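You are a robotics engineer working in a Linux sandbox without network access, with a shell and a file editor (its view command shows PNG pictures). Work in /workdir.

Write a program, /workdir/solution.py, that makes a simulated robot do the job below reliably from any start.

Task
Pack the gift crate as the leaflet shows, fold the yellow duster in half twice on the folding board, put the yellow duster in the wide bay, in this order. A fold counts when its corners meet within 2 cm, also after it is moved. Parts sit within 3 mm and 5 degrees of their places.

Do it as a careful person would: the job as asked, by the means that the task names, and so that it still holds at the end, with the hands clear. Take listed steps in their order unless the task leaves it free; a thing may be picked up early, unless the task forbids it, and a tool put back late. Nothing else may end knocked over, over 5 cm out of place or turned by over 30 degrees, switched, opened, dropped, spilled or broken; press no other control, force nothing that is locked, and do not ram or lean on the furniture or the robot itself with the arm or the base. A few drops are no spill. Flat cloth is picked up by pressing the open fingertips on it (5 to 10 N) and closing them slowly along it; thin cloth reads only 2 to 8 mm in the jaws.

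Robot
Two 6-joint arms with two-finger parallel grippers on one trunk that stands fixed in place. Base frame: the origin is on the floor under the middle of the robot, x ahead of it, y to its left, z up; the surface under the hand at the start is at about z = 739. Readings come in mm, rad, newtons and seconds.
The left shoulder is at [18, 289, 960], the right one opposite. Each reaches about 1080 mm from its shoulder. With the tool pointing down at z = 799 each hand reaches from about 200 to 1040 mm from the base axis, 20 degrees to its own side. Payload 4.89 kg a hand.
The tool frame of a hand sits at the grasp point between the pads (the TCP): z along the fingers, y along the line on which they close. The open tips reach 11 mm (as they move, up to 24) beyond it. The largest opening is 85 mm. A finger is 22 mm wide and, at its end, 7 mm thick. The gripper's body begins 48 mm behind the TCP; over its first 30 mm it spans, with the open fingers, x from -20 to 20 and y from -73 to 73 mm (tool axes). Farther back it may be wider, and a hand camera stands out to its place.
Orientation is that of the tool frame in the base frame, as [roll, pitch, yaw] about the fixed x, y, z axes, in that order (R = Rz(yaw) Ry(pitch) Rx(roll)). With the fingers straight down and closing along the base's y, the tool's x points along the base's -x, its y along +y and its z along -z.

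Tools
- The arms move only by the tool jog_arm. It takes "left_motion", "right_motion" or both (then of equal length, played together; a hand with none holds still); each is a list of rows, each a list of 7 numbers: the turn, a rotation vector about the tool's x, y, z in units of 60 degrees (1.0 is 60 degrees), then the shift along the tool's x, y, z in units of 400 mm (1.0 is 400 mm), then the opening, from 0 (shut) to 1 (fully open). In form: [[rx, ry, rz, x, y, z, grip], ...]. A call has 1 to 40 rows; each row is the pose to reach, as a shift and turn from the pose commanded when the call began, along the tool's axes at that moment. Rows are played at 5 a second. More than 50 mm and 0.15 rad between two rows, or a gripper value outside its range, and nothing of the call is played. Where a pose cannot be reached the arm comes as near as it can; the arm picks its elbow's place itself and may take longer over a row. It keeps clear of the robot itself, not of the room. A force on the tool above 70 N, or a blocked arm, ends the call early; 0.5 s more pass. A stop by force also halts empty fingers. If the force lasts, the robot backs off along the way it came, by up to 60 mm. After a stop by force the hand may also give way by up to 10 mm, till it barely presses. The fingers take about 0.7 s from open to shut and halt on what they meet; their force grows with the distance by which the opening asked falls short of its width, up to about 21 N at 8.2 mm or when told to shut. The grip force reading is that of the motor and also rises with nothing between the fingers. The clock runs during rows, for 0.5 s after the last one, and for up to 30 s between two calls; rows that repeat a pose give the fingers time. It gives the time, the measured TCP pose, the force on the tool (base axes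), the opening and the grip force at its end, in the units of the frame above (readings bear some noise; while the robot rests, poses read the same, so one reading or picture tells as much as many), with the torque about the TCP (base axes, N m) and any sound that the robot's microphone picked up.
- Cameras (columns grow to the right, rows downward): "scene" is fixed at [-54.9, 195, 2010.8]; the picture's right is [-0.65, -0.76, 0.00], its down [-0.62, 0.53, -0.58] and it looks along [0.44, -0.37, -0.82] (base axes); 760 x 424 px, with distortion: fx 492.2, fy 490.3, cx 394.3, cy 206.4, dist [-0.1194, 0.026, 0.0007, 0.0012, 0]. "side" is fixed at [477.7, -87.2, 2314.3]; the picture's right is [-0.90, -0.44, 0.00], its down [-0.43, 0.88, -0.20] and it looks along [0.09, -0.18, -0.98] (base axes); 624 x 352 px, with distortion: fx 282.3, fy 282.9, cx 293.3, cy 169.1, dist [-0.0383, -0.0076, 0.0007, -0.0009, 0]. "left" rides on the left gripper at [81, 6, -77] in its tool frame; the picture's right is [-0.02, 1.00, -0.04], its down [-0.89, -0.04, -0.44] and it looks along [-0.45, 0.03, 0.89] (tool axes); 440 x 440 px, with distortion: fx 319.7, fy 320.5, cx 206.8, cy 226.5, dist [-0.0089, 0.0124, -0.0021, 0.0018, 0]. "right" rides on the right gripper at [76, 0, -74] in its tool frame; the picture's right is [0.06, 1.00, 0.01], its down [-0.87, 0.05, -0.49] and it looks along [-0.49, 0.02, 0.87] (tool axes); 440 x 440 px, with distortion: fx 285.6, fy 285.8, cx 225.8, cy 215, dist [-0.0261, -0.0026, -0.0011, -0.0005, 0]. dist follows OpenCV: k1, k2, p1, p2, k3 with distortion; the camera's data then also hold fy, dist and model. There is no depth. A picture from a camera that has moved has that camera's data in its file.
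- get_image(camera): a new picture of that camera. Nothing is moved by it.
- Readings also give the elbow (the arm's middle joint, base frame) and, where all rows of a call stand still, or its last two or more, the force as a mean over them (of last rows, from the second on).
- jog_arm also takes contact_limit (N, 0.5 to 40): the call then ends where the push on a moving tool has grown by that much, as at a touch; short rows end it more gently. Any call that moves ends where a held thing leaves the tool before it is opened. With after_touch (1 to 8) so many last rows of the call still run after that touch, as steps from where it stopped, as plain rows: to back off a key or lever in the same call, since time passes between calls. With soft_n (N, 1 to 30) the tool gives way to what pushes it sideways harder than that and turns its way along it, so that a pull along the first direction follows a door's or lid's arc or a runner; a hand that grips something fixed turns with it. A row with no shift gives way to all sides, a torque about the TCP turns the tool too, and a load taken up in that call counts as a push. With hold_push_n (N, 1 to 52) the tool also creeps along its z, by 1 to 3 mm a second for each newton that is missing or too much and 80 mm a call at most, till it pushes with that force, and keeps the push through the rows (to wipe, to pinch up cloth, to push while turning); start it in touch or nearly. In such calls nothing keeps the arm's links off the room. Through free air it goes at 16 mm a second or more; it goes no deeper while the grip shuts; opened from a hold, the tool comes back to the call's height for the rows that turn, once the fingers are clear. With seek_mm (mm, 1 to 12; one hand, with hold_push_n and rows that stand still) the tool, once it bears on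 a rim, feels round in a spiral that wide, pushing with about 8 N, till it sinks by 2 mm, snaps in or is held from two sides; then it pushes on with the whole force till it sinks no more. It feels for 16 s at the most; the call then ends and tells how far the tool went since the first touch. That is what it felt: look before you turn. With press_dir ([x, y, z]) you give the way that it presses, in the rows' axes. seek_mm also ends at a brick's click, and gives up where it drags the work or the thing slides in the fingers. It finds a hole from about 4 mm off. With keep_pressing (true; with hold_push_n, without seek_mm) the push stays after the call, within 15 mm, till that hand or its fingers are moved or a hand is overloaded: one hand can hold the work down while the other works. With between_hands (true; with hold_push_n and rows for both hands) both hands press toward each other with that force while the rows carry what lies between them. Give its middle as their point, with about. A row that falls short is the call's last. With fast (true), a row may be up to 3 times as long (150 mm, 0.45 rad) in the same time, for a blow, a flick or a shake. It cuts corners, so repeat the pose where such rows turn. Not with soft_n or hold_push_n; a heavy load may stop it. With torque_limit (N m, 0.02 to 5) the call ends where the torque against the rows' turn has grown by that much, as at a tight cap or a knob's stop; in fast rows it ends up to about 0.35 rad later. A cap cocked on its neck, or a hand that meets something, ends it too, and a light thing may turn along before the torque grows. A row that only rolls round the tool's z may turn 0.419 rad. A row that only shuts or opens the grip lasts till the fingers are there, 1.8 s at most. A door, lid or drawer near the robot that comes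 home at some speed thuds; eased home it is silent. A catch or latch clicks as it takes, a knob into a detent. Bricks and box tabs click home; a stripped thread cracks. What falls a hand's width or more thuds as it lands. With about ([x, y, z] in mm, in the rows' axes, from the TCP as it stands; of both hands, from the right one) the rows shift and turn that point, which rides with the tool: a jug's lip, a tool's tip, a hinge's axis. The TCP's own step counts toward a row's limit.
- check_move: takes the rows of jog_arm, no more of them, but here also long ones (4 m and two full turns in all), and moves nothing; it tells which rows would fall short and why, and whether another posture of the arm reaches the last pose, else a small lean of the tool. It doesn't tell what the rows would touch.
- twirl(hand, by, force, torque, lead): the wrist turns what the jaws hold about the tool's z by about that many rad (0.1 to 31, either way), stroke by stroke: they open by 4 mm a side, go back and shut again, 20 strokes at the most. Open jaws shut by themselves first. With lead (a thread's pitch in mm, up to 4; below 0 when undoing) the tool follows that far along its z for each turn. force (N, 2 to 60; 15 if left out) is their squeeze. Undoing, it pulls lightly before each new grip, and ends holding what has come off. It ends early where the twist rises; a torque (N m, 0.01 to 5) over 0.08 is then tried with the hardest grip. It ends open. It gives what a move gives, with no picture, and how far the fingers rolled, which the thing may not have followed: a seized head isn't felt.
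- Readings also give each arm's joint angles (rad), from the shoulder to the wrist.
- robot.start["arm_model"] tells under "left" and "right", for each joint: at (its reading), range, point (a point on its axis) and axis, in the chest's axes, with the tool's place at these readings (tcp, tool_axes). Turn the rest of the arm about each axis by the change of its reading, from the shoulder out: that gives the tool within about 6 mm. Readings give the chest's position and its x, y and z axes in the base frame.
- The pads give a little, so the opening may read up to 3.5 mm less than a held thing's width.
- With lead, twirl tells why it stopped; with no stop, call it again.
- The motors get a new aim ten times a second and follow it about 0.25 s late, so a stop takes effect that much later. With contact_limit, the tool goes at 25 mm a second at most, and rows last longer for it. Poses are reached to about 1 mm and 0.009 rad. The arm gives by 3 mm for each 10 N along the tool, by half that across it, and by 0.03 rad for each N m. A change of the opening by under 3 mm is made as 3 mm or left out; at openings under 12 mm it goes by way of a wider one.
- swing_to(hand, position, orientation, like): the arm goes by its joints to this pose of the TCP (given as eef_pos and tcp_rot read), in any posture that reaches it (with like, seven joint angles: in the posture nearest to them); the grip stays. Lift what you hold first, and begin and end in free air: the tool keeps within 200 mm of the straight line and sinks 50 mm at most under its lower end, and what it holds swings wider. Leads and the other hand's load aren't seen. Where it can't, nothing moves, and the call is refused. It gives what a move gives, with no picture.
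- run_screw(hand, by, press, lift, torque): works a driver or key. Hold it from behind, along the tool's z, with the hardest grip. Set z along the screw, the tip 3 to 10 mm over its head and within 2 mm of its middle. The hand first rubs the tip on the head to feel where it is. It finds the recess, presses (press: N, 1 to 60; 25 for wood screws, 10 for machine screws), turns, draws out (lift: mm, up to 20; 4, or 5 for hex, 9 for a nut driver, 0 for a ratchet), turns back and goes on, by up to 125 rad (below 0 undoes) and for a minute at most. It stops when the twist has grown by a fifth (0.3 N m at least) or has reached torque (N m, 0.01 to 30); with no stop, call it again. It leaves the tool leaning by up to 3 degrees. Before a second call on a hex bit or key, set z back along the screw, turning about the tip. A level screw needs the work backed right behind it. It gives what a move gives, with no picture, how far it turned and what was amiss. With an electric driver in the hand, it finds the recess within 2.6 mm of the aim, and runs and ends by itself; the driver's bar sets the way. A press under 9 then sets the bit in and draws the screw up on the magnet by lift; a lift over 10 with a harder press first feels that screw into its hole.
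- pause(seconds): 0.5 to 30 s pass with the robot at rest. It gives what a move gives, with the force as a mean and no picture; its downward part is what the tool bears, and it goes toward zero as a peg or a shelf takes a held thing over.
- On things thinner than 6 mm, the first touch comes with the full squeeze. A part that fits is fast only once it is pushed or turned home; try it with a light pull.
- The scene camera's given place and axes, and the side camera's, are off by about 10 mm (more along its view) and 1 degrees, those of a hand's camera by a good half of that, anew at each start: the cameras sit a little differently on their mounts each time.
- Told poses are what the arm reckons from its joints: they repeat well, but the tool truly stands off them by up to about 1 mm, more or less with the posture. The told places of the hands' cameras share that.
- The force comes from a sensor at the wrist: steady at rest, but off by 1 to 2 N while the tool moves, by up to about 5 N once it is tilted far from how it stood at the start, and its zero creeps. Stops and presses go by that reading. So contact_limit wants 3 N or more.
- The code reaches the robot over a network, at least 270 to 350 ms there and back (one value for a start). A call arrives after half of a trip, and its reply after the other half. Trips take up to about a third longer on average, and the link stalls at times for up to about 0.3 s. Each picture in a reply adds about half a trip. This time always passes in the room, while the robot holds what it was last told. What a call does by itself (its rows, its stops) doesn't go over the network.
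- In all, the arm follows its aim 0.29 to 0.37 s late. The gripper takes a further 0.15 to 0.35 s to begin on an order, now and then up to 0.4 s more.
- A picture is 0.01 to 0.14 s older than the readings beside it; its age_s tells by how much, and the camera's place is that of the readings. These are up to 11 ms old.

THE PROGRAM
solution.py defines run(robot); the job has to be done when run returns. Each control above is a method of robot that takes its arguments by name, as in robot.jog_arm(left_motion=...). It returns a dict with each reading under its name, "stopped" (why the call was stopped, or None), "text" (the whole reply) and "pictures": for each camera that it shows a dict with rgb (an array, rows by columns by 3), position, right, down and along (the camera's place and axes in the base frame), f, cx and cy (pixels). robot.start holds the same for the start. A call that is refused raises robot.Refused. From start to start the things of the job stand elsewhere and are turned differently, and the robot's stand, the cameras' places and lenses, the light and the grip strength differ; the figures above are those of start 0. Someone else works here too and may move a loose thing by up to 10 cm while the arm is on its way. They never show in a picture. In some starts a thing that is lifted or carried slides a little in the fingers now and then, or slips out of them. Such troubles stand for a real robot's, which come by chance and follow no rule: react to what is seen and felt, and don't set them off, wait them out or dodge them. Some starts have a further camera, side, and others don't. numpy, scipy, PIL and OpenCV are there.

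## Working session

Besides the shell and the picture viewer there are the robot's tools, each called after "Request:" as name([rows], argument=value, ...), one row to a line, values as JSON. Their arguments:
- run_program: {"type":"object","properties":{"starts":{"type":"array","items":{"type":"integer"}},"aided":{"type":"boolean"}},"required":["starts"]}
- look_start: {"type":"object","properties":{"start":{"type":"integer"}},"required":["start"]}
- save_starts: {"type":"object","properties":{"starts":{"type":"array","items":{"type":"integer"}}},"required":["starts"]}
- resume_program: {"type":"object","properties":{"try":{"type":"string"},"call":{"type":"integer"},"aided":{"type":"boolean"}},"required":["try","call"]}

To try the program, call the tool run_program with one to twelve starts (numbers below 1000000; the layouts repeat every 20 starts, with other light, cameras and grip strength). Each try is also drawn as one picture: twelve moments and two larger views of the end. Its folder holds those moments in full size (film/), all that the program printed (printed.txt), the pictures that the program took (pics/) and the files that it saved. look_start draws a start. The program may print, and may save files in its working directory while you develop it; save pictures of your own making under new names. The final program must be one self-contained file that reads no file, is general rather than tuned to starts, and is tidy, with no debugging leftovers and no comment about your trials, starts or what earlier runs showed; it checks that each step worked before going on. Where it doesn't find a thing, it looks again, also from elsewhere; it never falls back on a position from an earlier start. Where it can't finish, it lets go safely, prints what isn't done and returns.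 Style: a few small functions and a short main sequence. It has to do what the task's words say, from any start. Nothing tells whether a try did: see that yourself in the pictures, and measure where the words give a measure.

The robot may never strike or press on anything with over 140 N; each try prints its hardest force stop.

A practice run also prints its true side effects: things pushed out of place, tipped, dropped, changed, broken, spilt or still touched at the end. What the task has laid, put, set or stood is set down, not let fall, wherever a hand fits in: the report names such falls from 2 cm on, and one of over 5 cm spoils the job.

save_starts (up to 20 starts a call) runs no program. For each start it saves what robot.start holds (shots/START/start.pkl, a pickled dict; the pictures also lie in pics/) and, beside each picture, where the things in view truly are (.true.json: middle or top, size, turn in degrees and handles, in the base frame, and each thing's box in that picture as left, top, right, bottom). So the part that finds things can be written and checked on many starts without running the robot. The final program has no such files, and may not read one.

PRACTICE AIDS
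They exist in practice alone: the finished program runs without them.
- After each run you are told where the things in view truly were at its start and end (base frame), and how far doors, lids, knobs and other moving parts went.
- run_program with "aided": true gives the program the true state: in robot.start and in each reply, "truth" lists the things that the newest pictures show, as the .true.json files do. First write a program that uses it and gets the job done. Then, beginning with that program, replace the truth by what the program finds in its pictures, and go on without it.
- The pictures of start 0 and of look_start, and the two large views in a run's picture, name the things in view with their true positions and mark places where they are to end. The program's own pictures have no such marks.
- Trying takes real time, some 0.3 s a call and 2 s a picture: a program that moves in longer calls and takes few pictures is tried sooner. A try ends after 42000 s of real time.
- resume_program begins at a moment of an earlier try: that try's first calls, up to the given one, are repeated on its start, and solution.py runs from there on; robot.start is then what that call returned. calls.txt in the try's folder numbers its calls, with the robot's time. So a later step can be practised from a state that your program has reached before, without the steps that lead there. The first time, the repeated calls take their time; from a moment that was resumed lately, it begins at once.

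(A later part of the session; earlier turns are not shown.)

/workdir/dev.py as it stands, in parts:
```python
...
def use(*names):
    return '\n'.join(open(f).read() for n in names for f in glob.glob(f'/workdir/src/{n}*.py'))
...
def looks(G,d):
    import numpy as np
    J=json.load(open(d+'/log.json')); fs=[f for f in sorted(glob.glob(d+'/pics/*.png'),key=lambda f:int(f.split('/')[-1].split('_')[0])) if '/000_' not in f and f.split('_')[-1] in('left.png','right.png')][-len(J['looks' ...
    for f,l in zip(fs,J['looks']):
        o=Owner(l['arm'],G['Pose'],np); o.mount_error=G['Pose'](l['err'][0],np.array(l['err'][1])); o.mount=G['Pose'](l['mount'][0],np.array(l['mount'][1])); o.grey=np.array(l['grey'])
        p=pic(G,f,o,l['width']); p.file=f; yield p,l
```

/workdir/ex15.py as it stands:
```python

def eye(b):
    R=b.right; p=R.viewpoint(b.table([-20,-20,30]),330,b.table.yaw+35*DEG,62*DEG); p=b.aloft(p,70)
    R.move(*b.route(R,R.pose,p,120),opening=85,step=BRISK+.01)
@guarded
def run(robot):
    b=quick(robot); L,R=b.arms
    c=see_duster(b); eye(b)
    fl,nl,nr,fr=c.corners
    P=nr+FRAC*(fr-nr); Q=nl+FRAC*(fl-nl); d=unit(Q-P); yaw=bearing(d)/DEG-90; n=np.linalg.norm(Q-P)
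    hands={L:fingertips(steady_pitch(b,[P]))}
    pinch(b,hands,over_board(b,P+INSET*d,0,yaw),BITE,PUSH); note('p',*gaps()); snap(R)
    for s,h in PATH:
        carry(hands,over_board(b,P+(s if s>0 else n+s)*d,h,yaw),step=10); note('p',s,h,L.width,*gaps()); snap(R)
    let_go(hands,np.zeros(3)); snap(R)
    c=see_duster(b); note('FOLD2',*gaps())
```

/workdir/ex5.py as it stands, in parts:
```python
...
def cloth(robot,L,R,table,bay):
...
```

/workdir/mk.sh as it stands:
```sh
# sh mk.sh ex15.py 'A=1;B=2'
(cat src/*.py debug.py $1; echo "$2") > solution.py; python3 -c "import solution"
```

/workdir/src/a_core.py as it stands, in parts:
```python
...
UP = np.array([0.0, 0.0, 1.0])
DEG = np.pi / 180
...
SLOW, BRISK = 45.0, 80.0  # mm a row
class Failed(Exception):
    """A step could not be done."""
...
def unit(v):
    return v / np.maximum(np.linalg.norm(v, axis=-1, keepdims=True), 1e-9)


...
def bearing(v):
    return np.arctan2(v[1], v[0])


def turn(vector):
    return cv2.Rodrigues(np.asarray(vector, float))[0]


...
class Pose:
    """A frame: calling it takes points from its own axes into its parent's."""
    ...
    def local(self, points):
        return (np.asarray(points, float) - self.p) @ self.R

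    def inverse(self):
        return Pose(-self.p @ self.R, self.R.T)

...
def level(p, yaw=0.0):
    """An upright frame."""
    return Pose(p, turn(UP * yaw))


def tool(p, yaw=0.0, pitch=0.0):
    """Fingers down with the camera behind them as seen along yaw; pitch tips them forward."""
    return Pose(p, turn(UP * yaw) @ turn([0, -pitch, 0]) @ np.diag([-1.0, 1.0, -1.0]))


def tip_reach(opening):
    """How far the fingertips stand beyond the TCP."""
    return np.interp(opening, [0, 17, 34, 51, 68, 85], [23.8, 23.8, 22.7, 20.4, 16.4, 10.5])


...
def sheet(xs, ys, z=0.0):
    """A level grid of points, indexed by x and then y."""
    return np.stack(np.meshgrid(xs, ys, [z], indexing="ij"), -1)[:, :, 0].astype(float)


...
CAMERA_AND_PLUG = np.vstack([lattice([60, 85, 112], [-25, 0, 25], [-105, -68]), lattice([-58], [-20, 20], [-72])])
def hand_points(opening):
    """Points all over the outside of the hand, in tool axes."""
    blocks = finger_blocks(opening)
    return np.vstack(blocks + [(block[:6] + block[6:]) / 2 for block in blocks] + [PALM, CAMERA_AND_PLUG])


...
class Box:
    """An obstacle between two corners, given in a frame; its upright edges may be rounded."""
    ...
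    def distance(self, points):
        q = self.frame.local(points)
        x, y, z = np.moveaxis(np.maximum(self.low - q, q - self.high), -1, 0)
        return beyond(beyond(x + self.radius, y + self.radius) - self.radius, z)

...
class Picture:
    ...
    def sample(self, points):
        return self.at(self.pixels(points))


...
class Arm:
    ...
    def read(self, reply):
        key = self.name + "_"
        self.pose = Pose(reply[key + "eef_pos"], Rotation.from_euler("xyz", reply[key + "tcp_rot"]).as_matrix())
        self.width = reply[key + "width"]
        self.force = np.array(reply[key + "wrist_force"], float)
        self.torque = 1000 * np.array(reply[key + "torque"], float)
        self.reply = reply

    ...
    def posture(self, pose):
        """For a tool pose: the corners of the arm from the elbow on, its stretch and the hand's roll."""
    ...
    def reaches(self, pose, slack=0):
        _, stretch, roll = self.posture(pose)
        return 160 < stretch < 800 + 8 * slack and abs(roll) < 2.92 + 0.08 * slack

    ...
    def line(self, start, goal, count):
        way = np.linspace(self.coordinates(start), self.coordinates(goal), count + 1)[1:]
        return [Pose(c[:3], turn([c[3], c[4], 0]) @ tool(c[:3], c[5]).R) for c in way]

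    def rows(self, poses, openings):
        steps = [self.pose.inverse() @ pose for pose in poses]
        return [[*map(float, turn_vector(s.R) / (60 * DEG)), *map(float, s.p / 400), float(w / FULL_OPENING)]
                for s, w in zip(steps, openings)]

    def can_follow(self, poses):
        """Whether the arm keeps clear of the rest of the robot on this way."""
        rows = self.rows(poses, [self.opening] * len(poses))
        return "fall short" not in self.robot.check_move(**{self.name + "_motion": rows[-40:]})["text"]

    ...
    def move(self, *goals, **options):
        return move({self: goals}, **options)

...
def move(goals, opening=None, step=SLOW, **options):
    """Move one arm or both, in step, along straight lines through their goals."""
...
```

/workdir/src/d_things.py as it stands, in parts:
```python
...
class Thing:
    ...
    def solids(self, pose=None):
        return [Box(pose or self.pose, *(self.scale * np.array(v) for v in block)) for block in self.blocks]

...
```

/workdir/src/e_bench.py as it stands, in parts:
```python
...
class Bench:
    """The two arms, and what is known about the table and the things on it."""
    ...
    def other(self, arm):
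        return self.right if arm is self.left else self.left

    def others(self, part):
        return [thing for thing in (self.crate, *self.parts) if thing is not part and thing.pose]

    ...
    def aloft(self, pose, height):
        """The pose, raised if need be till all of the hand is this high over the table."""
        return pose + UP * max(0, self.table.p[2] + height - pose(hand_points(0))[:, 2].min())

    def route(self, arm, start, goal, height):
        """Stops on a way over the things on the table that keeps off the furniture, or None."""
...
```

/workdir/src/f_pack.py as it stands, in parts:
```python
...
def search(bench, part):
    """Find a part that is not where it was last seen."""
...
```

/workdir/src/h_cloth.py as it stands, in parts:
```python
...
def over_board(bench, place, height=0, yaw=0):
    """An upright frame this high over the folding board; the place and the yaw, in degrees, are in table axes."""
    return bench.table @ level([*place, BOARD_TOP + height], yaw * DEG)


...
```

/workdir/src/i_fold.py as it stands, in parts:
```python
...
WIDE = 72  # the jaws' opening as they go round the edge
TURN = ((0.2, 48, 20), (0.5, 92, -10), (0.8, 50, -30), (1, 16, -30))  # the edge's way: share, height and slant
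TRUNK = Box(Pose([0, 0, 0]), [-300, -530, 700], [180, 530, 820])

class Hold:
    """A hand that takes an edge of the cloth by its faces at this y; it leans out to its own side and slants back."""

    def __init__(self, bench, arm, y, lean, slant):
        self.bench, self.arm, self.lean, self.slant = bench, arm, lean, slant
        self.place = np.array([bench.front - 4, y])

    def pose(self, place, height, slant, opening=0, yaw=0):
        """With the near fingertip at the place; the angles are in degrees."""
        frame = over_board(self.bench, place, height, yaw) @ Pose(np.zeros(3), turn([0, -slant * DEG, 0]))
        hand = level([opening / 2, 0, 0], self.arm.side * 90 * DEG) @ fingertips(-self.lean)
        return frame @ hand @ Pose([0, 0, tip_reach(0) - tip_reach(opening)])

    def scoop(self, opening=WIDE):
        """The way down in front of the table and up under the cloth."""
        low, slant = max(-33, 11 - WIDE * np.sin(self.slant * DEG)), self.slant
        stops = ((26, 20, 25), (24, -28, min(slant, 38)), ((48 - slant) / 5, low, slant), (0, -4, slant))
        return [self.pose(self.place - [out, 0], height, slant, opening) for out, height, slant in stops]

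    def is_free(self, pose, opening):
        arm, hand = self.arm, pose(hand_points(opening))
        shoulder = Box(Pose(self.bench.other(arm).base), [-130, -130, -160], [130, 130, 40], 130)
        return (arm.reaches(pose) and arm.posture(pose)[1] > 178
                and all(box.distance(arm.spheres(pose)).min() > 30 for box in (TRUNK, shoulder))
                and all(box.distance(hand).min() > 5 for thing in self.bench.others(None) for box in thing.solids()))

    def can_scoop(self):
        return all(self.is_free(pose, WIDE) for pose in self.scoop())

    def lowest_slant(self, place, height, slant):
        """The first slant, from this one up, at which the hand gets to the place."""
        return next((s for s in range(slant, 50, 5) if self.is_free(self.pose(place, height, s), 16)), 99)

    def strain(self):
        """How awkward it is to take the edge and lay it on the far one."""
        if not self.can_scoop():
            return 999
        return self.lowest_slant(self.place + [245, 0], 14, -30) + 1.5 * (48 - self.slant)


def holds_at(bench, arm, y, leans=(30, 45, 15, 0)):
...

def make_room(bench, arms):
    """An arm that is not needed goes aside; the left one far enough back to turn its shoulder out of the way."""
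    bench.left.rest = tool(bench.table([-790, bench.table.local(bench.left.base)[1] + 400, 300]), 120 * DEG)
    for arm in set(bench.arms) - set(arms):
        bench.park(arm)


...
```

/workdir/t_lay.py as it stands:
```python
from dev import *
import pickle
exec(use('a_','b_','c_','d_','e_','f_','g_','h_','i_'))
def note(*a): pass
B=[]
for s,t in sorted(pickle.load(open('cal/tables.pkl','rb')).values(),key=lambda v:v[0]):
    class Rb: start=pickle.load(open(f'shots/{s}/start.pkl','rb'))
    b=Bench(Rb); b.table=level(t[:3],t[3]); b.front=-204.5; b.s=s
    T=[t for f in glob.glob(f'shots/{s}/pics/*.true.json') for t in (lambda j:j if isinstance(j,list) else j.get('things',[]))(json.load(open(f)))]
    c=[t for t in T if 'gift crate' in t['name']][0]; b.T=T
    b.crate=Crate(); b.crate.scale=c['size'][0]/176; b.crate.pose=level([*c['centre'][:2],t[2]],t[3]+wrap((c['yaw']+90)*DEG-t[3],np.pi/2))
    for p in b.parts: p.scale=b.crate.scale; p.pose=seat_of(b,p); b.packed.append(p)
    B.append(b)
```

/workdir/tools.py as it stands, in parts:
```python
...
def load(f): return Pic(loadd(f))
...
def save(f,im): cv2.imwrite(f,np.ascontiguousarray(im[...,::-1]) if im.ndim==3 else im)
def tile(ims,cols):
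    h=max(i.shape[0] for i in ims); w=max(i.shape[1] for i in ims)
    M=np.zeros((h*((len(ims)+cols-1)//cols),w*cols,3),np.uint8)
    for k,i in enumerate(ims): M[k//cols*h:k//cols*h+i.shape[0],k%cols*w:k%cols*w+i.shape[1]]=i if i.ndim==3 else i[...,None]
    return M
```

```bash
cd /workdir && d=$(ls -d runs/* | tail -1); cat $d/notes.txt; sed -n '33p;38p;43p;55p;59p;63p' $d/texts.txt | cut -c1-420
```

```text
5  2 -30 0 A7  A7  A7  A7  | A7  A7  A7  A7  | A8  A8  A8  A8  | A8  A8  A8  A8  |
5  2 -30 1 B8  B8  B8  B8  | B8  B8  B8  B8  | B17 B17 B17 B17 | B8  B8  B8  B8  |
5  2  10 0 A7  A7  A7  A7  | A7  A7  A7  A7  | A7  A7  A7  A7  | A8  A8  A8  A8  |
5  2  10 1 A19 A19 A19 A19 | A19 A19 A19 A8  | A20 A20 A20 A20 | B11 B11 B12 .   |
5  2  50 0 A6  A6  A6  A6  | A7  A7  A7  A7  | A7  A7  A7  A7  | A7  A7  A7  A7  |
5  2  50 1 A19 A19 A19 A19 | A19 A19 A19 A19 | A19 A19 A19 A19 | A20 A20 A20 A20 |
5  3 -30 0 A8  A8  A8  A8  | A8  A8  A8  A8  | A8  A8  A8  A8  | B11 B11 B12 B12 |
5  3 -30 1 B7  B7  B7  B7  | B7  B7  B7  B7  | B7  B7  B7  B7  | B7  B7  B7  B7  |
5  3  10 0 A7  A7  A7  A7  | A8  A8  A8  A8  | A8  A8  A8  A8  | A8  A8  A8  A8  |
5  3  10 1 B8  B8  B8  B8  | B8  B8  B8  B8  | B8  B8  B8  B8  | B8  B8  B8  B8  |
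5  3  50 0 A7  A7  A7  A7  | A7  A7  A7  A7  | A8  A8  A8  A8  | A8  A8  A8  A8  |
5  3  50 1 A8  A19 A19 A19 | A8  A19 A8  A19 | A10 A10 A10 A10 | B11 B11 B11 B12 |
[('right', np.float64(-90.0), 0, 48)] right hand would fall short: row 7, 8, 9, 10, 11, 12, 13, 14, 15, 16, 17, 18, 19, 20 (row 7: the arm would meet the other arm; short by 90.0 mm and 0.157 rad; no clear posture reaches the last pose from here; it does with the tool turned by [0.262, 0.436, 0.122] rad about the base axes)
[('right', np.float64(-90.0), 15, 40)] right hand would fall short: row 7, 8, 9, 10, 11, 12, 13, 14, 15, 16, 17, 18, 19, 20 (row 7: the arm would meet the other arm; short by 69.0 mm and 0.105 rad; no clear posture reaches the last pose from here; it does with the tool turned by [-0.087, 0.244, 0.07] rad about the base axes)
[('right', np.float64(-90.0), 30, 32)] right hand would fall short: row 7, 8, 9, 10, 11, 12, 13, 14, 15, 16, 17, 18, 19, 20 (row 7: the arm would meet the other arm; short by 35.0 mm and 0.052 rad; another posture of the arm reaches the last pose)
[('right', np.float64(-90.0), 15, 32), ('left', np.float64(110.0), 45, 48)] left hand would fall short: row 19 (row 19: the arm would meet the other arm; short by 12.0 mm and 0.07 rad; another posture of the arm reaches the last pose) right hand would fall short: row 8, 9, 10, 11, 12, 13, 14, 15, 16, 17, 19 (row 8: the arm would meet the other arm; short by 100.0 mm and 0.157 rad; no clear posture reaches the last po
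[('right', np.float64(-90.0), 30, 32), ('left', np.float64(110.0), 45, 48)] left hand would fall short: row 20 (row 20: the arm would meet the other arm; short by 33.0 mm and 0.192 rad; another posture of the arm reaches the last pose) right hand would fall short: row 8, 9, 10, 11, 13, 20 (row 8: the arm would meet the other arm; short by 51.0 mm and 0.07 rad; another posture of the arm reaches the last pose)
[('right', np.float64(-90.0), 45, 32), ('left', np.float64(110.0), 45, 48)] right hand would fall short: row 12, 13, 18 (row 12: the arm would meet the robot's body; short by 20.0 mm and 0.052 rad; another posture of the arm reaches the last pose)
```

```bash
cd /workdir; python3 - <<'E'
p='src/i_fold.py'; s=open(p).read()
old=s[s.index('class Hold:'):s.index('def make_room')]
new='''class Hold:
    """A hand that takes an edge of the cloth by its faces at this y.

    It slants back from the table and leans out to its own side; at the table's edge it is turned that way
    by the skew in place of so much of the lean, which keeps its wrist higher. The angles are in degrees.
    """

    def __init__(self, bench, arm, y, lean, skew, slant):
        self.bench, self.arm, self.lean, self.skew, self.slant = bench, arm, lean, skew, slant
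        self.place = np.array([bench.front - 4, y])

    def pose(self, place, height, slant, opening=0, yaw=0, skew=0):
        """With the near fingertip at the place."""
        side, corner = self.arm.side, [np.clip(-self.lean / 2, -9, 9), 0, tip_reach(opening)]
        frame = over_board(self.bench, place, height, yaw - side * skew) @ Pose([0, 0, 0], turn([0, -slant * DEG, 0]))
        return frame @ tool([opening / 2, 0, 0], side * 90 * DEG, (skew - self.lean) * DEG) @ Pose(corner).inverse()

    def scoop(self, opening=WIDE):
        """The way down in front of the table and up under the cloth."""
        low, slant = max(-33, 11 - WIDE * np.sin(self.slant * DEG)), self.slant
        stops = ((26, 20, 25), (24, -28, min(slant, 38)), ((48 - slant) / 5, low, slant), (0, -4, slant))
        return [self.pose(self.place - [out, 0], height, slant, opening, 0, self.skew) for out, height, slant in stops]

    def stops(self):
        """The scoop, the shutting of the jaws and the first lift."""
        return self.scoop() + [self.scoop(0)[-1], self.pose(self.place + [49, 0], *TURN[0][1:])]

    def room(self, pose, opening):
        """How far the arm stays from the table, the things on it, the trunk and the other shoulder, with margins."""
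        arm, bench = self.arm, self.bench
        if not arm.reaches(pose) or arm.posture(pose)[1] < 178:
            return -1
        shoulder = Box(Pose(bench.other(arm).base), [-130, -130, -160], [130, 130, 40], 130)
        table = Box(bench.table, [bench.front - 25, -700, -60], [500, 900, 25])
        spheres, hand = arm.spheres(pose), pose(hand_points(opening))
        return min(min(box.distance(spheres).min() for box in (TRUNK, shoulder, table)) - 32,
                   min(box.distance(hand).min() for thing in bench.others(None) for box in thing.solids()) - 5)

    def lowest_slant(self, place, height, slant):
        """The first slant, from this one up, at which the hand gets to the place."""
        return next((s for s in range(slant, 50, 5) if self.room(self.pose(place, height, s), 16) > 0), 99)

    def strain(self):
        """How awkward it is to take the edge and lay it on the far one."""
        room = min(self.room(pose, WIDE) for pose in self.stops())
        if room < 0:
            return 999
        return (self.lowest_slant(self.place + [245, 0], 14, -30) + 2 * (48 - self.slant) + self.skew / 5
                + abs(self.lean - 30) / 10 + 2 * max(35 - room, 0))


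def holds_at(bench, arm, y, leans=(0, 15, 30, 45)):
    return [Hold(bench, arm, y, lean, skew, slant)
            for lean in leans for skew in range(0, lean + 1, 15) for slant in (48, 40)]


def reach_out(bench, holds):
    """Bring the hand to the table's edge for the easiest of these holds that the arm can manage."""
    for hold in sorted(holds, key=Hold.strain):
        arm, stops = hold.arm, hold.stops()
        way = hold.strain() < 999 and bench.route(arm, arm.pose, stops[0], 115)
        if way and arm.can_follow(way + [pose for a, b in zip(stops, stops[1:]) for pose in arm.line(a, b, 2)]):
            arm.move(*way, opening=WIDE, step=BRISK + 0.01)
            note("hold", arm.name, round(hold.place[1]), hold.lean, hold.skew, hold.slant, round(hold.strain()))
            return hold
    raise Failed("no hand gets at the duster's edge")


'''
s=s.replace(old,new); open(p,'w').write(s)
E
cat > t_x.py <<'E'
from t_lay import *
import time
for b in sorted(B,key=lambda b:b.table([-204,-80,0])[0]):
    L,R=b.arms; t0=time.time(); out=[]
    for y in(-20,10,40):
        for arm,off in((L,100),(R,-100)):
            h=min(holds_at(b,arm,y+off),key=Hold.strain); out.append('%2d/%2d/%2d r%3d s%3d'%(h.lean,h.skew,h.slant,min(h.room(p,72) for p in h.stops()),h.lowest_slant(h.place+[245,0],14,-30)))
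        out.append('|')
    print('%2d'%(b.s%20),b.table([-204,-80,0])[:2].round(),*out,round(time.time()-t0))
E
python3 t_x.py
```

```text
 2 [281. 392.] 45/ 0/48 r 16 s-30 30/30/40 r 10 s-10 | 45/ 0/48 r 16 s-30 45/45/40 r  6 s -5 | 45/15/48 r 25 s-30  0/ 0/48 r-104 s 40 | 1
 3 [298. 305.]  0/ 0/48 r -1 s-30 30/30/40 r 16 s-30 |  0/ 0/48 r -1 s-30 30/30/40 r 16 s-30 | 45/ 0/48 r 16 s-30 30/30/40 r 14 s-30 | 1
 8 [341. 348.]  0/ 0/48 r -1 s-30  0/ 0/40 r 29 s 15 |  0/ 0/48 r -1 s-30 30/15/40 r 11 s -5 | 45/ 0/48 r 16 s-30 45/30/40 r 23 s-10 | 1
18 [367. 291.]  0/ 0/48 r -1 s-30  0/ 0/40 r 32 s  5 |  0/ 0/48 r -1 s-30 30/30/40 r 22 s-15 |  0/ 0/48 r -1 s-30 45/30/40 r 35 s-25 | 1
10 [368. 245.] 45/ 0/48 r 16 s-30  0/ 0/40 r 44 s-30 | 45/15/48 r 25 s-30  0/ 0/40 r 37 s-25 | 45/30/48 r 33 s-30 15/15/40 r 31 s-30 | 1
16 [370. 104.]  0/ 0/48 r -1 s-30  0/ 0/40 r 31 s-30 |  0/ 0/48 r -1 s-30  0/ 0/40 r 33 s-30 |  0/ 0/48 r -1 s-30  0/ 0/40 r 35 s-30 | 0
 5 [373. 351.]  0/ 0/48 r -1 s-30  0/ 0/40 r 26 s 15 | 45/ 0/48 r 16 s-30 30/30/40 r 18 s -5 | 45/15/48 r 25 s-30 45/15/40 r 28 s-10 | 1
 9 [381. 344.]  0/ 0/48 r -1 s-30 30/15/40 r 26 s -5 |  0/ 0/48 r -1 s-30 30/15/40 r 23 s  5 | 45/ 0/48 r 16 s-30 45/30/40 r 37 s  0 | 1
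11 [382. 103.]  0/ 0/48 r -1 s-30  0/ 0/40 r 30 s-30 |  0/ 0/48 r -1 s-30  0/ 0/40 r 42 s-30 | 45/15/40 r 29 s-30  0/ 0/40 r 44 s-30 | 1
12 [386. 348.] 45/ 0/48 r 16 s-30 30/30/40 r 24 s-10 | 45/15/48 r 25 s-30 45/45/40 r 34 s-20 | 45/15/48 r 25 s-30 45/30/40 r 37 s-10 | 1
 4 [393. 187.]  0/ 0/48 r -1 s-30  0/ 0/40 r 32 s-30 |  0/ 0/48 r -1 s-30  0/ 0/40 r 38 s-25 | 45/ 0/48 r 16 s-30  0/ 0/40 r 40 s-20 | 1
14 [400. 325.] 45/ 0/48 r 16 s-30 30/30/40 r 39 s-15 | 45/15/48 r 25 s-30 45/30/40 r 35 s-25 | 45/30/48 r 33 s-30 45/30/40 r 37 s-20 | 1
13 [402. 407.] 45/15/48 r 25 s-30 30/30/40 r 37 s 20 | 45/30/48 r 33 s-30 30/15/40 r 39 s 25 | 30/ 0/48 r 34 s-30 45/30/48 r 33 s 35 | 1
15 [427. 155.]  0/ 0/48 r -1 s-30  0/ 0/40 r 46 s-30 |  0/ 0/48 r -1 s-30 15/15/40 r 42 s-30 | 45/15/40 r 29 s-30 15/15/40 r 44 s-30 | 1
 6 [428. 131.]  0/ 0/48 r -6 s-30  0/ 0/40 r 46 s-30 | 45/15/40 r 29 s-30  0/ 0/40 r 46 s-30 | 45/15/48 r 25 s-30 15/15/40 r 46 s-30 | 1
17 [452. 113.]  0/ 0/48 r -1 s-30 30/15/40 r 35 s-30 |  0/ 0/48 r -1 s-30 45/30/48 r 33 s-30 | 45/ 0/40 r 16 s-30 45/30/48 r 33 s-30 | 1
 1 [470. 117.] 45/30/48 r 33 s-30 15/15/40 r 41 s-30 | 45/30/48 r 33 s-30 15/ 0/40 r 35 s-30 | 45/30/48 r 33 s-30 45/30/48 r 33 s-30 | 1
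 0 [471. 189.] 45/30/48 r 33 s-30 30/15/40 r 41 s-30 | 45/30/48 r 33 s-30 45/30/48 r 33 s-30 | 45/30/48 r 33 s-30 45/30/48 r 33 s-30 | 1
19 [474. 164.] 45/15/40 r 29 s-30 30/15/48 r 31 s-30 | 45/30/40 r 37 s-30 30/ 0/48 r 34 s-30 | 45/15/48 r 25 s-30 30/ 0/48 r 34 s-30 | 1
 7 [486. 111.] 30/15/48 r 40 s-30  0/ 0/48 r 33 s-30 | 30/ 0/48 r 34 s-30  0/ 0/48 r 39 s-25 | 30/ 0/48 r 34 s-30 30/15/48 r 34 s-30 | 1
```

```bash
cd /workdir && cat > ex26.py <<'E'

@guarded
def run(robot):
    import pickle,re
    b=Bench(robot); L,R=b.arms; R.move(R.rest); N=tool(L.base+[300,150,50],20*DEG); L.move(N,step=BRISK); out=[]; b.front=-204.5
    def way(h):
        A=h.arm; S=h.stops(); return A.line(A.pose,b.aloft(S[0],115),14)+S
    def ask(s,h):
        A=h.arm; txt=robot.check_move(**{A.name+'_motion':A.rows(way(h),[72]*18+[0,0])})['text']
        out.append((s,A.name,h.place[1],h.lean,h.skew,h.slant,txt,L.reply['left_joint angles'],L.pose.p,L.pose.R)); return 'fall short' not in txt
    for s,t in sorted(pickle.load(open('/workdir/cal/tables.pkl','rb')).values(),key=lambda v:v[0]):
        if s%20 not in (2,3,8,18,10,16,5,11,13,4): continue
        b.table=level(t[:3],t[3])
        for y in(0,30,60):
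            ok=[h for h in holds_at(b,L,y+100,(45,30)) if ask(s,h)]
            if ok:
                W=way(ok[0]); r=L.move(*W[:-2],step=BRISK+.01)
                ok2=[h for h in holds_at(b,R,y-100) if ask(s,h)]
                note(s%20,y,r,'L',*[f'{h.lean}/{h.skew}/{h.slant}' for h in ok],'R',*[f'{h.lean}/{h.skew}/{h.slant}' for h in ok2])
                L.move(*W[:-2][::-1],N,step=BRISK+.01)
            else: note(s%20,y,'no L')
    pickle.dump(out,open('out.pkl','wb'))
E
sh mk.sh ex26.py ''
```

```text
(no output)
```

Request:
run_program(starts=[7], aided=true)

```text
start 7: the program ran to its end; ended at 558 s after 928 calls; force stops 0; side effects: none; picture: runs/063_start7/film.png
truly, at the start (base frame, mm): long pale divider middle [770.0, -377.0, 766.0], turned 78.0 degrees; short dark divider middle [665.0, -366.0, 766.0], turned -102.0 degrees; long pale divider middle [699.0, -373.0, 766.0], turned 78.0 degrees; short dark divider middle [733.0, -380.0, 766.0], turned -102.0 degrees; name board middle [630.0, -359.0, 766.0], turned -102.0 degrees; feed bottle middle [655.0, -491.0, 786.0], turned 158.0 degrees; twine spool middle [542.0, -248.0, 774.0], turned -96.0 degrees; oil bottle middle [476.0, -232.0, 786.0], turned -6.0 degrees; seedling pot middle [534.0, -441.0, 774.0], turned -53.0 degrees; wax jar middle [463.0, -428.0, 773.0], turned -40.0 degrees; seedling pot middle [523.0, -338.0, 774.0], turned 73.0 degrees; yellow duster middle [725.0, 117.0, 763.0], its own corners [[823.0, 183.0, 763.0], [829.0, 118.0, 747.0], [613.0, 49.0, 747.0], [670.0, 205.0, 747.0]], 37% lying open; folding board top [702.0, 147.0, 746.0], turned -102.0 degrees; wide bay top [575.0, -99.0, 747.0], turned -103.0 degrees; gift crate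 middle [633.0, -112.0, 765.0], turned -103.0 degrees; wooden pot middle [774.0, -700.0, 1211.0], turned -100.0 degrees
truly, at the end (base frame, mm): long pale divider middle [770.0, -377.0, 766.0], turned 78.0 degrees; short dark divider middle [665.0, -366.0, 766.0], turned -102.0 degrees; long pale divider middle [699.0, -373.0, 766.0], turned 78.0 degrees; short dark divider middle [733.0, -380.0, 766.0], turned -102.0 degrees; name board middle [630.0, -359.0, 766.0], turned -102.0 degrees; feed bottle middle [655.0, -491.0, 786.0], turned 158.0 degrees; twine spool middle [542.0, -248.0, 774.0], turned -96.0 degrees; oil bottle middle [476.0, -232.0, 786.0], turned -6.0 degrees; seedling pot middle [534.0, -441.0, 774.0], turned -53.0 degrees; wax jar middle [463.0, -428.0, 773.0], turned -40.0 degrees; seedling pot middle [523.0, -338.0, 774.0], turned 73.0 degrees; yellow duster middle [725.0, 117.0, 763.0], its own corners [[823.0, 183.0, 763.0], [829.0, 118.0, 747.0], [613.0, 49.0, 747.0], [670.0, 205.0, 747.0]], 37% lying open; folding board top [702.0, 147.0, 746.0], turned -102.0 degrees; wide bay top [575.0, -99.0, 747.0], turned -103.0 degrees
```

```bash
cd /workdir && d=$(ls -d runs/* | tail -1); cut -d' ' -f2- $d/notes.txt | sed 's#/48#a#g; s#/40#b#g' | cut -c1-250
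```

```text
2 0 None L 45/0a 45/0b R
2 30 None L 45/0a 45/0b 45/15a 45/15b 30/0a 30/0b R
2 60 None L 45/0a 45/0b 45/15a 45/15b 45/30a 45/30b 30/0a 30/0b R
3 0 no L
3 30 no L
3 60 None L 45/0a 45/0b 45/15a 45/15b R
4 0 None L 45/0b R 0/0a 0/0b 15/0b 15/15a 15/15b 30/15b 30/30b 45/15b 45/30b 45/45b
4 30 None L 45/0a 45/0b 45/15a 45/15b R 0/0a 0/0b 15/0b 15/15a 15/15b 30/15b 30/30b 45/0b 45/15b 45/30b 45/45b
4 60 None L 45/0a 45/0b 45/15a 45/15b 45/30a 45/30b R 15/0b 15/15a 15/15b 30/15b 30/30b 45/0b 45/15b 45/30b 45/45b
5 0 None L 45/0a 45/0b 45/15a 45/15b R 15/0b 30/0b 30/15b 45/0a 45/0b 45/15a 45/15b 45/30a 45/30b
5 30 None L 45/0a 45/0b 45/15a 45/15b R 15/0b 30/0b 45/0a 45/0b 45/15a 45/15b
5 60 None L 45/0a 45/0b 45/15a 45/15b 45/30a 45/30b 30/0a 30/0b R 15/0b 30/0b 45/0a 45/0b 45/15a 45/15b
8 0 None L 45/0a 45/0b R 0/0a 0/0b 15/0b 30/15b 45/0a 45/0b 45/15a 45/15b 45/30a 45/30b 45/45a 45/45b
8 30 None L 45/0a 45/0b 45/15a 45/15b R 45/0a 45/0b 45/15a 45/15b 45/30a 45/30b
8 60 None L 45/0a 45/0b 45/15a 45/15b R 45/0a 45/0b 45/15b
10 0 None L 45/0a 45/0b 45/15a 45/15b 45/30a 45/30b R 15/0b 15/15a 15/15b 30/15b 30/30b 45/30b 45/45b
10 30 None L 45/0a 45/0b 45/15a 45/15b 45/30a 45/30b 30/0b R 15/0b 30/15b 30/30b 45/30b
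10 60 None L 45/0a 45/0b 45/15a 45/15b 45/30a 45/30b 45/45a 45/45b 30/0a 30/0b 30/15b R 30/15b 45/30b
11 0 None L 45/0a 45/0b 45/15b R 0/0a 0/0b 15/0b 15/15a 15/15b 30/15b 30/30b 45/30b 45/45b
11 30 None L 45/0a 45/0b 45/15a 45/15b 45/30b R 0/0a 0/0b 15/0b 15/15a 15/15b 30/15b 30/30b 45/30b 45/45b
11 60 None L 45/0a 45/0b 45/15a 45/15b 45/30a 45/30b R 0/0a 0/0b 15/0b 15/15a 15/15b 30/15b 30/30b 45/30b 45/45b
13 0 None L 45/0a 45/0b 45/15a 45/15b 45/30a 45/30b 30/0b R 15/0a 15/0b 30/0a 30/0b 30/15a 30/15b 30/30a 30/30b 45/0a 45/0b 45/15a 45/15b 45/30a 45/30b
13 30 None L 45/0a 45/0b 45/15a 45/15b 45/30a 45/30b 45/45a 45/45b 30/0a 30/0b 30/15a 30/15b R 30/0a 30/0b 30/15a 30/15b 45/0a 45/0b 45/15a 45/15b 45/30a 45/30b
13 60 None L 45/0a 45/0b 45/15a 45/15b 45/30a 45/30b 45/45a 45/45b 30/0a 30/0b 30/15a 30/15b R 30/0a 30/0b 30/15a 30/15b 45/0a 45/0b 45/15a 45/15b 45/30a 45/30b
16 0 no L
16 30 no L
16 60 no L
18 0 no L
18 30 no L
18 60 None L 45/0a 45/0b R 0/0a 0/0b 15/0b 30/0b 30/15b 45/0a 45/0b 45/15a 45/15b 45/30a 45/30b
```

```bash
cd /workdir; cat > t_x.py <<'E'
from t_lay import *
import re
O=pickle.load(open(sorted(glob.glob('runs/*/out.pkl'))[-1],'rb')); BB={b.s:b for b in B}
rowsL=[];rowsR=[]
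for s,a,y,lean,skew,sl,txt,q,Lp,LR in O:
    b=BB[s]; arm=b.left if a=='left' else b.right; h=Hold(b,arm,y,lean,skew,sl)
    m=re.search(r'short: row ([\d, ]+) \(row (\d+): ([^;]*);',txt); bad=[int(x) for x in m.group(1).split(',')] if m else []
    if bad and bad[0]<15: 
        continue
    for i,p in enumerate(h.stops()):
        if bad and 15+i>bad[0]: break
        why=m.group(3)[-22:] if 15+i in bad else 'ok'
        (rowsL if a=='left' else rowsR).append((why,s%20,p,arm,Pose(Lp,LR),b))
from collections import Counter
print(Counter(r[0] for r in rowsL),Counter(r[0] for r in rowsR))
for w in set(r[0] for r in rowsL):
    X=np.array([(r[3].posture(r[2])[1],np.hypot(*(r[3].posture(r[2])[0][5]-r[3].base)[:2]),TRUNK.distance(r[3].spheres(r[2])).min()) for r in rowsL if r[0]==w]); print('L',w,len(X),np.percentile(X,[0,3,10,50,90,100],axis=0).round().T.tolist())
pickle.dump([(w,s,p.p,p.R,Lq.p,Lq.R) for w,s,p,arm,Lq,b in rowsR],open('cal/rrows.pkl','wb'))
for w in set(r[0] for r in rowsR):
    X=[]
    for r in rowsR:
        if r[0]!=w: continue
        L=r[5].left; c=L.posture(r[4])[0]; left=unit(c[2]-c[1]); H=np.vstack([np.linspace(L.base,L.base-138*left,5),np.linspace(L.base-138*left,c[0]-138*left,12)])
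        S=r[3].spheres(r[2]); col=np.linspace(L.base,L.base-160*UP,6)
        X.append((TRUNK.distance(S).min(),np.linalg.norm(S[:,None]-H,axis=-1).min(),np.linalg.norm(S[:,None]-col,axis=-1).min(),np.linalg.norm(r[2](CAMERA_AND_PLUG)[:,None]-H,axis=-1).min()))
    print('R',w,len(X),np.percentile(X,[0,3,10,50,90,100],axis=0).round().T.tolist())
for s in(2,3,8):
    print(s,[(y,lean,skew,sl,re.search(r'\(row (\d+)',t).group(1),'B' if 'body' in t else 'A',re.search(r'by (\d+)',t).group(1)) for ss,a,y,lean,skew,sl,t,*_ in O if ss%20==s and a=='right' and 'short' in t and sl==40 and y==(-40 if s==3 else -70)].__repr__().replace('np.float64','').replace("'",''))
E
python3 t_x.py
```

```text
Counter({'ok': 896, " meet the robot's body": 180}) Counter({'ok': 1230, " meet the robot's body": 121, 'uld meet the other arm': 44})
L  meet the robot's body 180 [[98.0, 102.0, 113.0, 132.0, 148.0, 198.0], [228.0, 237.0, 244.0, 260.0, 273.0, 287.0], [76.0, 86.0, 96.0, 127.0, 176.0, 189.0]]
L ok 896 [[149.0, 155.0, 163.0, 205.0, 288.0, 365.0], [248.0, 269.0, 280.0, 312.0, 385.0, 453.0], [64.0, 92.0, 110.0, 157.0, 216.0, 267.0]]
R uld meet the other arm 44 [[43.0, 59.0, 64.0, 125.0, 181.0, 183.0], [84.0, 86.0, 91.0, 115.0, 182.0, 185.0], [192.0, 195.0, 202.0, 226.0, 262.0, 297.0], [71.0, 73.0, 86.0, 148.0, 179.0, 213.0]]
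R  meet the robot's body 121 [[-11.0, -2.0, 3.0, 13.0, 20.0, 25.0], [137.0, 168.0, 193.0, 249.0, 325.0, 368.0], [189.0, 213.0, 236.0, 337.0, 437.0, 472.0], [100.0, 106.0, 114.0, 165.0, 232.0, 253.0]]
R ok 1230 [[17.0, 28.0, 40.0, 76.0, 164.0, 225.0], [125.0, 140.0, 158.0, 230.0, 296.0, 396.0], [161.0, 231.0, 256.0, 320.0, 417.0, 526.0], [76.0, 98.0, 113.0, 152.0, 219.0, 292.0]]
2 [((-70.0), 0, 0, 40, 13, A, 23), ((-70.0), 15, 0, 40, 14, A, 59), ((-70.0), 15, 15, 40, 13, A, 23), ((-70.0), 30, 0, 40, 14, A, 26), ((-70.0), 30, 15, 40, 14, A, 54), ((-70.0), 30, 30, 40, 13, A, 11), ((-70.0), 45, 0, 40, 16, B, 26), ((-70.0), 45, 15, 40, 14, A, 18), ((-70.0), 45, 30, 40, 14, A, 47), ((-70.0), 45, 45, 40, 14, A, 59)]
3 [((-40.0), 0, 0, 40, 14, A, 58), ((-40.0), 15, 0, 40, 14, A, 30), ((-40.0), 15, 15, 40, 14, A, 60), ((-40.0), 30, 0, 40, 16, B, 5), ((-40.0), 30, 15, 40, 14, A, 23), ((-40.0), 30, 30, 40, 14, A, 52), ((-40.0), 45, 0, 40, 16, B, 27), ((-40.0), 45, 15, 40, 16, B, 5), ((-40.0), 45, 30, 40, 14, A, 17), ((-40.0), 45, 45, 40, 14, A, 36)]
8 [((-70.0), 0, 0, 40, 14, A, 33), ((-70.0), 15, 0, 40, 14, A, 5), ((-70.0), 15, 15, 40, 14, A, 43), ((-70.0), 30, 0, 40, 19, B, 6), ((-70.0), 30, 15, 40, 15, A, 84), ((-70.0), 30, 30, 40, 14, A, 38), ((-70.0), 45, 45, 40, 14, A, 22)]
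```

```bash
cd /workdir && cat > t_x.py <<'E'
from t_lay import *
BB={b.s%20:b for b in B}
def housing(L,p):
    c=L.posture(p)[0]; left=unit(c[2]-c[1]); return np.vstack([np.linspace(L.base-160*UP,L.base,5),np.linspace(L.base,L.base-138*left,5),np.linspace(L.base-138*left,c[0]-138*left,12)]),bearing(left)/DEG-90
R_=pickle.load(open('cal/rrows.pkl','rb'))
for w,s,p,Rm,Lp,LR in R_:
    if 'other' in w:
        b=BB[s]; L,R=b.arms; P=Pose(p,Rm); Q=Pose(Lp,LR); H,sw=housing(L,Q); S=R.spheres(P)
        d=lambda A,C:round(np.linalg.norm(A[:,None]-C,axis=-1).min())
        if d(S,H)>125 and d(P(CAMERA_AND_PLUG),H)>85: print(s,round(sw),d(S,H),d(P(CAMERA_AND_PLUG),H),d(S,L.spheres(Q)),d(P(CAMERA_AND_PLUG),Q(CAMERA_AND_PLUG)),d(P(CAMERA_AND_PLUG),L.spheres(Q)),end=' | ')
print()
for s in(2,3):
    b=BB[s]; L,R=b.arms; print(s,b.table.local(L.base).round(),b.table.local(R.base).round())
    far=tool(b.table([-790, b.table.local(L.base)[1] + 400, 300]), 120 * DEG)
    for y in(-100,-60):
        Hs=[housing(L,p) for p in(Hold(b,L,y+200,45,0,48).scoop()[1],Hold(b,L,y+200,60,0,48).scoop()[1],far,tool(L.base+[-300,250,100],140*DEG))]
        print(' y',y,[round(h[1]) for h in Hs],[round(min(L.posture(p)[1] for p in Hold(b,L,y+200,l,0,48).stops())) for l in(45,60)])
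        for h in holds_at(b,R,y):
            tr=min(TRUNK.distance(R.spheres(p)).min() for p in h.stops())
            if tr>22: print('  ',h.lean,h.skew,h.slant,round(tr),[min(min(d(R.spheres(p),H)-125,d(p(CAMERA_AND_PLUG),H)-80) for p in h.stops()) for H,_ in Hs],h.lowest_slant(h.place+[245,0],14,-30))
E
python3 t_x.py
```

```text
4 63 127 213 287 75 174 | 5 -269 173 87 321 82 199 | 5 -269 173 87 321 82 199 | 5 -269 185 86 324 86 207 | 5 -269 185 86 324 86 207 | 
2 [-413.   -3.  220.] [-602. -822.  220.]
 y -100 [-248, -255, -200, -200] [203, 278]
   0 0 40 31 [-25, -27, -25, -25] 20
   15 0 40 34 [-21, -29, 7, 7] 5
   15 15 40 33 [-19, -28, -2, -2] 5
   30 15 40 32 [-27, -38, 3, 3] -10
   30 30 40 40 [-17, -17, -9, -9] -10
   45 30 40 30 [-21, -33, 12, 12] 99
   45 45 40 39 [-15, -18, -4, -4] 99
 y -60 [-250, -256, -200, -200] [245, 318]
   0 0 40 28 [-63, -67, -63, -63] 40
   15 0 40 29 [-31, -26, -1, -1] 20
   15 15 40 29 [-45, -59, -28, -28] 20
   30 15 40 32 [-41, -39, -12, -12] 0
   30 30 40 33 [-34, -49, -22, -22] 0
   45 30 40 30 [-43, -42, -9, -9] -15
   45 45 40 39 [-25, -38, -25, -25] -15
3 [-429.   59.  216.] [-517. -776.  216.]
 y -100 [-257, -266, -208, -200] [143, 222]
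   0 0 48 22 [20, 9, 35, 35] -10
   0 0 40 42 [20, 9, 39, 39] -10
   15 0 40 43 [25, 7, 48, 48] -25
   15 15 48 25 [7, -5, 30, 30] -25
   15 15 40 43 [7, -5, 36, 36] -25
   30 15 40 37 [24, 6, 56, 56] -30
   30 30 40 49 [9, -6, 39, 39] -30
   45 30 40 34 [30, 11, 65, 65] -5
   45 45 40 43 [21, 9, 50, 50] -5
 y -60 [-258, -265, -208, -200] [185, 261]
   0 0 40 39 [-2, -8, 1, 1] 0
   15 0 40 40 [-10, -20, 28, 28] -15
   15 15 48 22 [-14, -16, 8, 8] -15
   15 15 40 41 [-14, -16, 17, 17] -15
   30 15 40 37 [-13, -25, 29, 29] -30
   30 30 40 47 [-18, -23, 14, 14] -30
   45 30 40 34 [-10, -24, 39, 39] -30
   45 45 40 44 [-10, -16, 22, 22] -30
```

```bash
cd /workdir && cat >> t_x.py <<'E'
print('-----')
b=BB[2]; L,R=b.arms; print(b.table.local(b.crate.pose(b.crate.scale*b.crate.outer)).round())
for y in(-150,-135,-120):
    ls=(45,52,60); Hs=[housing(L,p) for p in[Hold(b,L,y+200,l,0,48).scoop()[1] for l in ls]]
    print(' y',y,[round(h[1]) for h in Hs],[round(min(L.posture(p)[1] for p in Hold(b,L,y+200,l,0,48).stops())) for l in ls])
    for h in holds_at(b,R,y):
        tr=min(TRUNK.distance(R.spheres(p)).min() for p in h.stops())
        if tr>22: print('  ',h.lean,h.skew,h.slant,round(tr),[min(min(d(R.spheres(p),H)-125,d(p(CAMERA_AND_PLUG),H)-80) for p in h.stops()) for H,_ in Hs],h.lowest_slant(h.place+[245,0],14,-30),
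           round(min(box.distance(p(hand_points(72))).min() for p in h.stops() for t in b.others(None) for box in t.solids())))
E
python3 t_x.py | sed -n '/-----/,$p'
```

```text
-----
[[-137. -175.    0.]
 [ 155. -205.    0.]
 [ 137. -375.    0.]
 [-155. -345.    0.]]
 y -150 [-246, -251, -255] [149, 186, 227]
   0 0 40 37 [16, 9, 3] 10 19
   15 0 40 37 [20, 11, 2] -5 25
   15 15 40 41 [4, -3, -9] -5 34
   30 15 40 31 [19, 9, 0] -10 33
   30 30 40 42 [7, 1, -4] -10 33
   45 30 40 32 [25, 18, 8] 99 31
   45 45 40 38 [17, 12, 6] 99 31
 y -135 [-247, -251, -255] [165, 202, 242]
   0 0 40 35 [6, 1, -3] 10 31
   15 0 40 37 [6, -2, -9] 0 36
   15 15 40 38 [-6, -11, -15] 0 44
   30 15 40 31 [4, -5, -13] -10 43
   30 30 40 43 [-3, -7, -11] -10 43
   45 30 40 32 [11, 3, -5] 99 41
   45 45 40 38 [6, 1, -4] 99 41
 y -120 [-248, -251, -255] [182, 218, 257]
   0 0 40 33 [-6, -6, -7] 15 46
   15 0 40 37 [-7, -14, -20] 0 45
   15 15 40 36 [-14, -16, -18] 0 57
   30 15 40 32 [-11, -18, -25] -10 56
   30 30 40 43 [-11, -14, -16] -10 56
   45 30 40 31 [-3, -10, -18] 99 44
   45 45 40 39 [-5, -8, -12] 99 50
```

```bash
cd /workdir && cat > t_x.py <<'E'
from dev import *
exec(use('a_','b_','c_','g_'))
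ims=[]
for s in range(12):
    L=[(p,l) for p,l in looks(globals(),f'runs/061_start{s}') if 'see_duster' in l['by']]
    p,l=L[0]; table=level(l['table'][:3],l['table'][3]); xs=np.arange(-230,-175,.5)
    tone,clear=p.sample(table(sheet(xs,np.arange(-150,200))))
    step=np.median(np.abs(np.gradient(cv2.blur(tone,(15,1)),axis=0)).sum(-1)*clear,axis=1)
    print(s,table.local(p.pose.p).round(),clear.mean().round(2),(step[::4]*100).round().astype(int))
    if s in(1,2): ims.append(p.rgb)
save('v/a.png',tile(ims,2))
E
python3 t_x.py
```

```text
0 [-66.  -5. 401.] 1.0 [ 4  4  1  1  1  1  2  1  1  1  1  1  2 12  2  0  1  0  0  0  0  0  0  0  0  0  0  0]
1 [-62.  10. 391.] 1.0 [2 2 5 4 4 1 1 1 2 2 1 1 1 5 2 0 0 0 0 0 0 0 0 0 0 0 0 0]
2 [-68.  10. 400.] 1.0 [3 1 1 1 1 1 1 1 1 1 1 1 6 9 2 0 0 0 0 0 0 0 0 0 0 0 0 0]
3 [-74.  21. 398.] 1.0 [1 1 1 1 1 1 1 1 1 1 1 1 2 8 3 1 0 1 0 0 0 0 0 0 0 0 0 0]
4 [-68.   7. 390.] 1.0 [ 4  5  1  1  1  2  2  2  1  1  2  1 10 12  2  0  0  0  1  0  0  0  1  0  0  0  0  0]
5 [-65. -15. 402.] 1.0 [6 2 1 1 1 1 1 1 1 1 1 1 5 6 2 0 0 0 0 0 0 0 0 0 0 0 0 0]
6 [-73. -17. 397.] 1.0 [2 1 0 1 2 2 1 1 1 1 1 1 4 9 2 0 0 0 0 0 0 0 0 0 0 0 0 0]
7 [-69.  24. 407.] 1.0 [ 1  0  1  1  2  1  1  1  1  1  1  1  7 19  4  0  0  0  0  0  0  0  0  0  0  0  0  0]
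8 [-75. -21. 392.] 1.0 [1 1 1 1 1 2 1 1 1 1 1 1 9 7 1 0 0 0 0 0 0 0 0 0 0 0 0 0]
9 [-71.   1. 403.] 1.0 [ 2  1  0  1  1  1  1  1  1  1  1  1  3 11  1  0  0  0  0  0  0  0  0  0  0  0  0  0]
10 [-68. -28. 400.] 1.0 [ 3  1  1  1  1  1  1  1  1  1  1  1  8 18  2  0  0  0  0  0  0  0  0  0  0  0  0  0]
11 [-68. -28. 399.] 1.0 [ 6  2  1  0  1  1  1  1  1  1  1  1  9 15  2  0  0  0  0  0  0  0  0  0  0  0  0  0]
```

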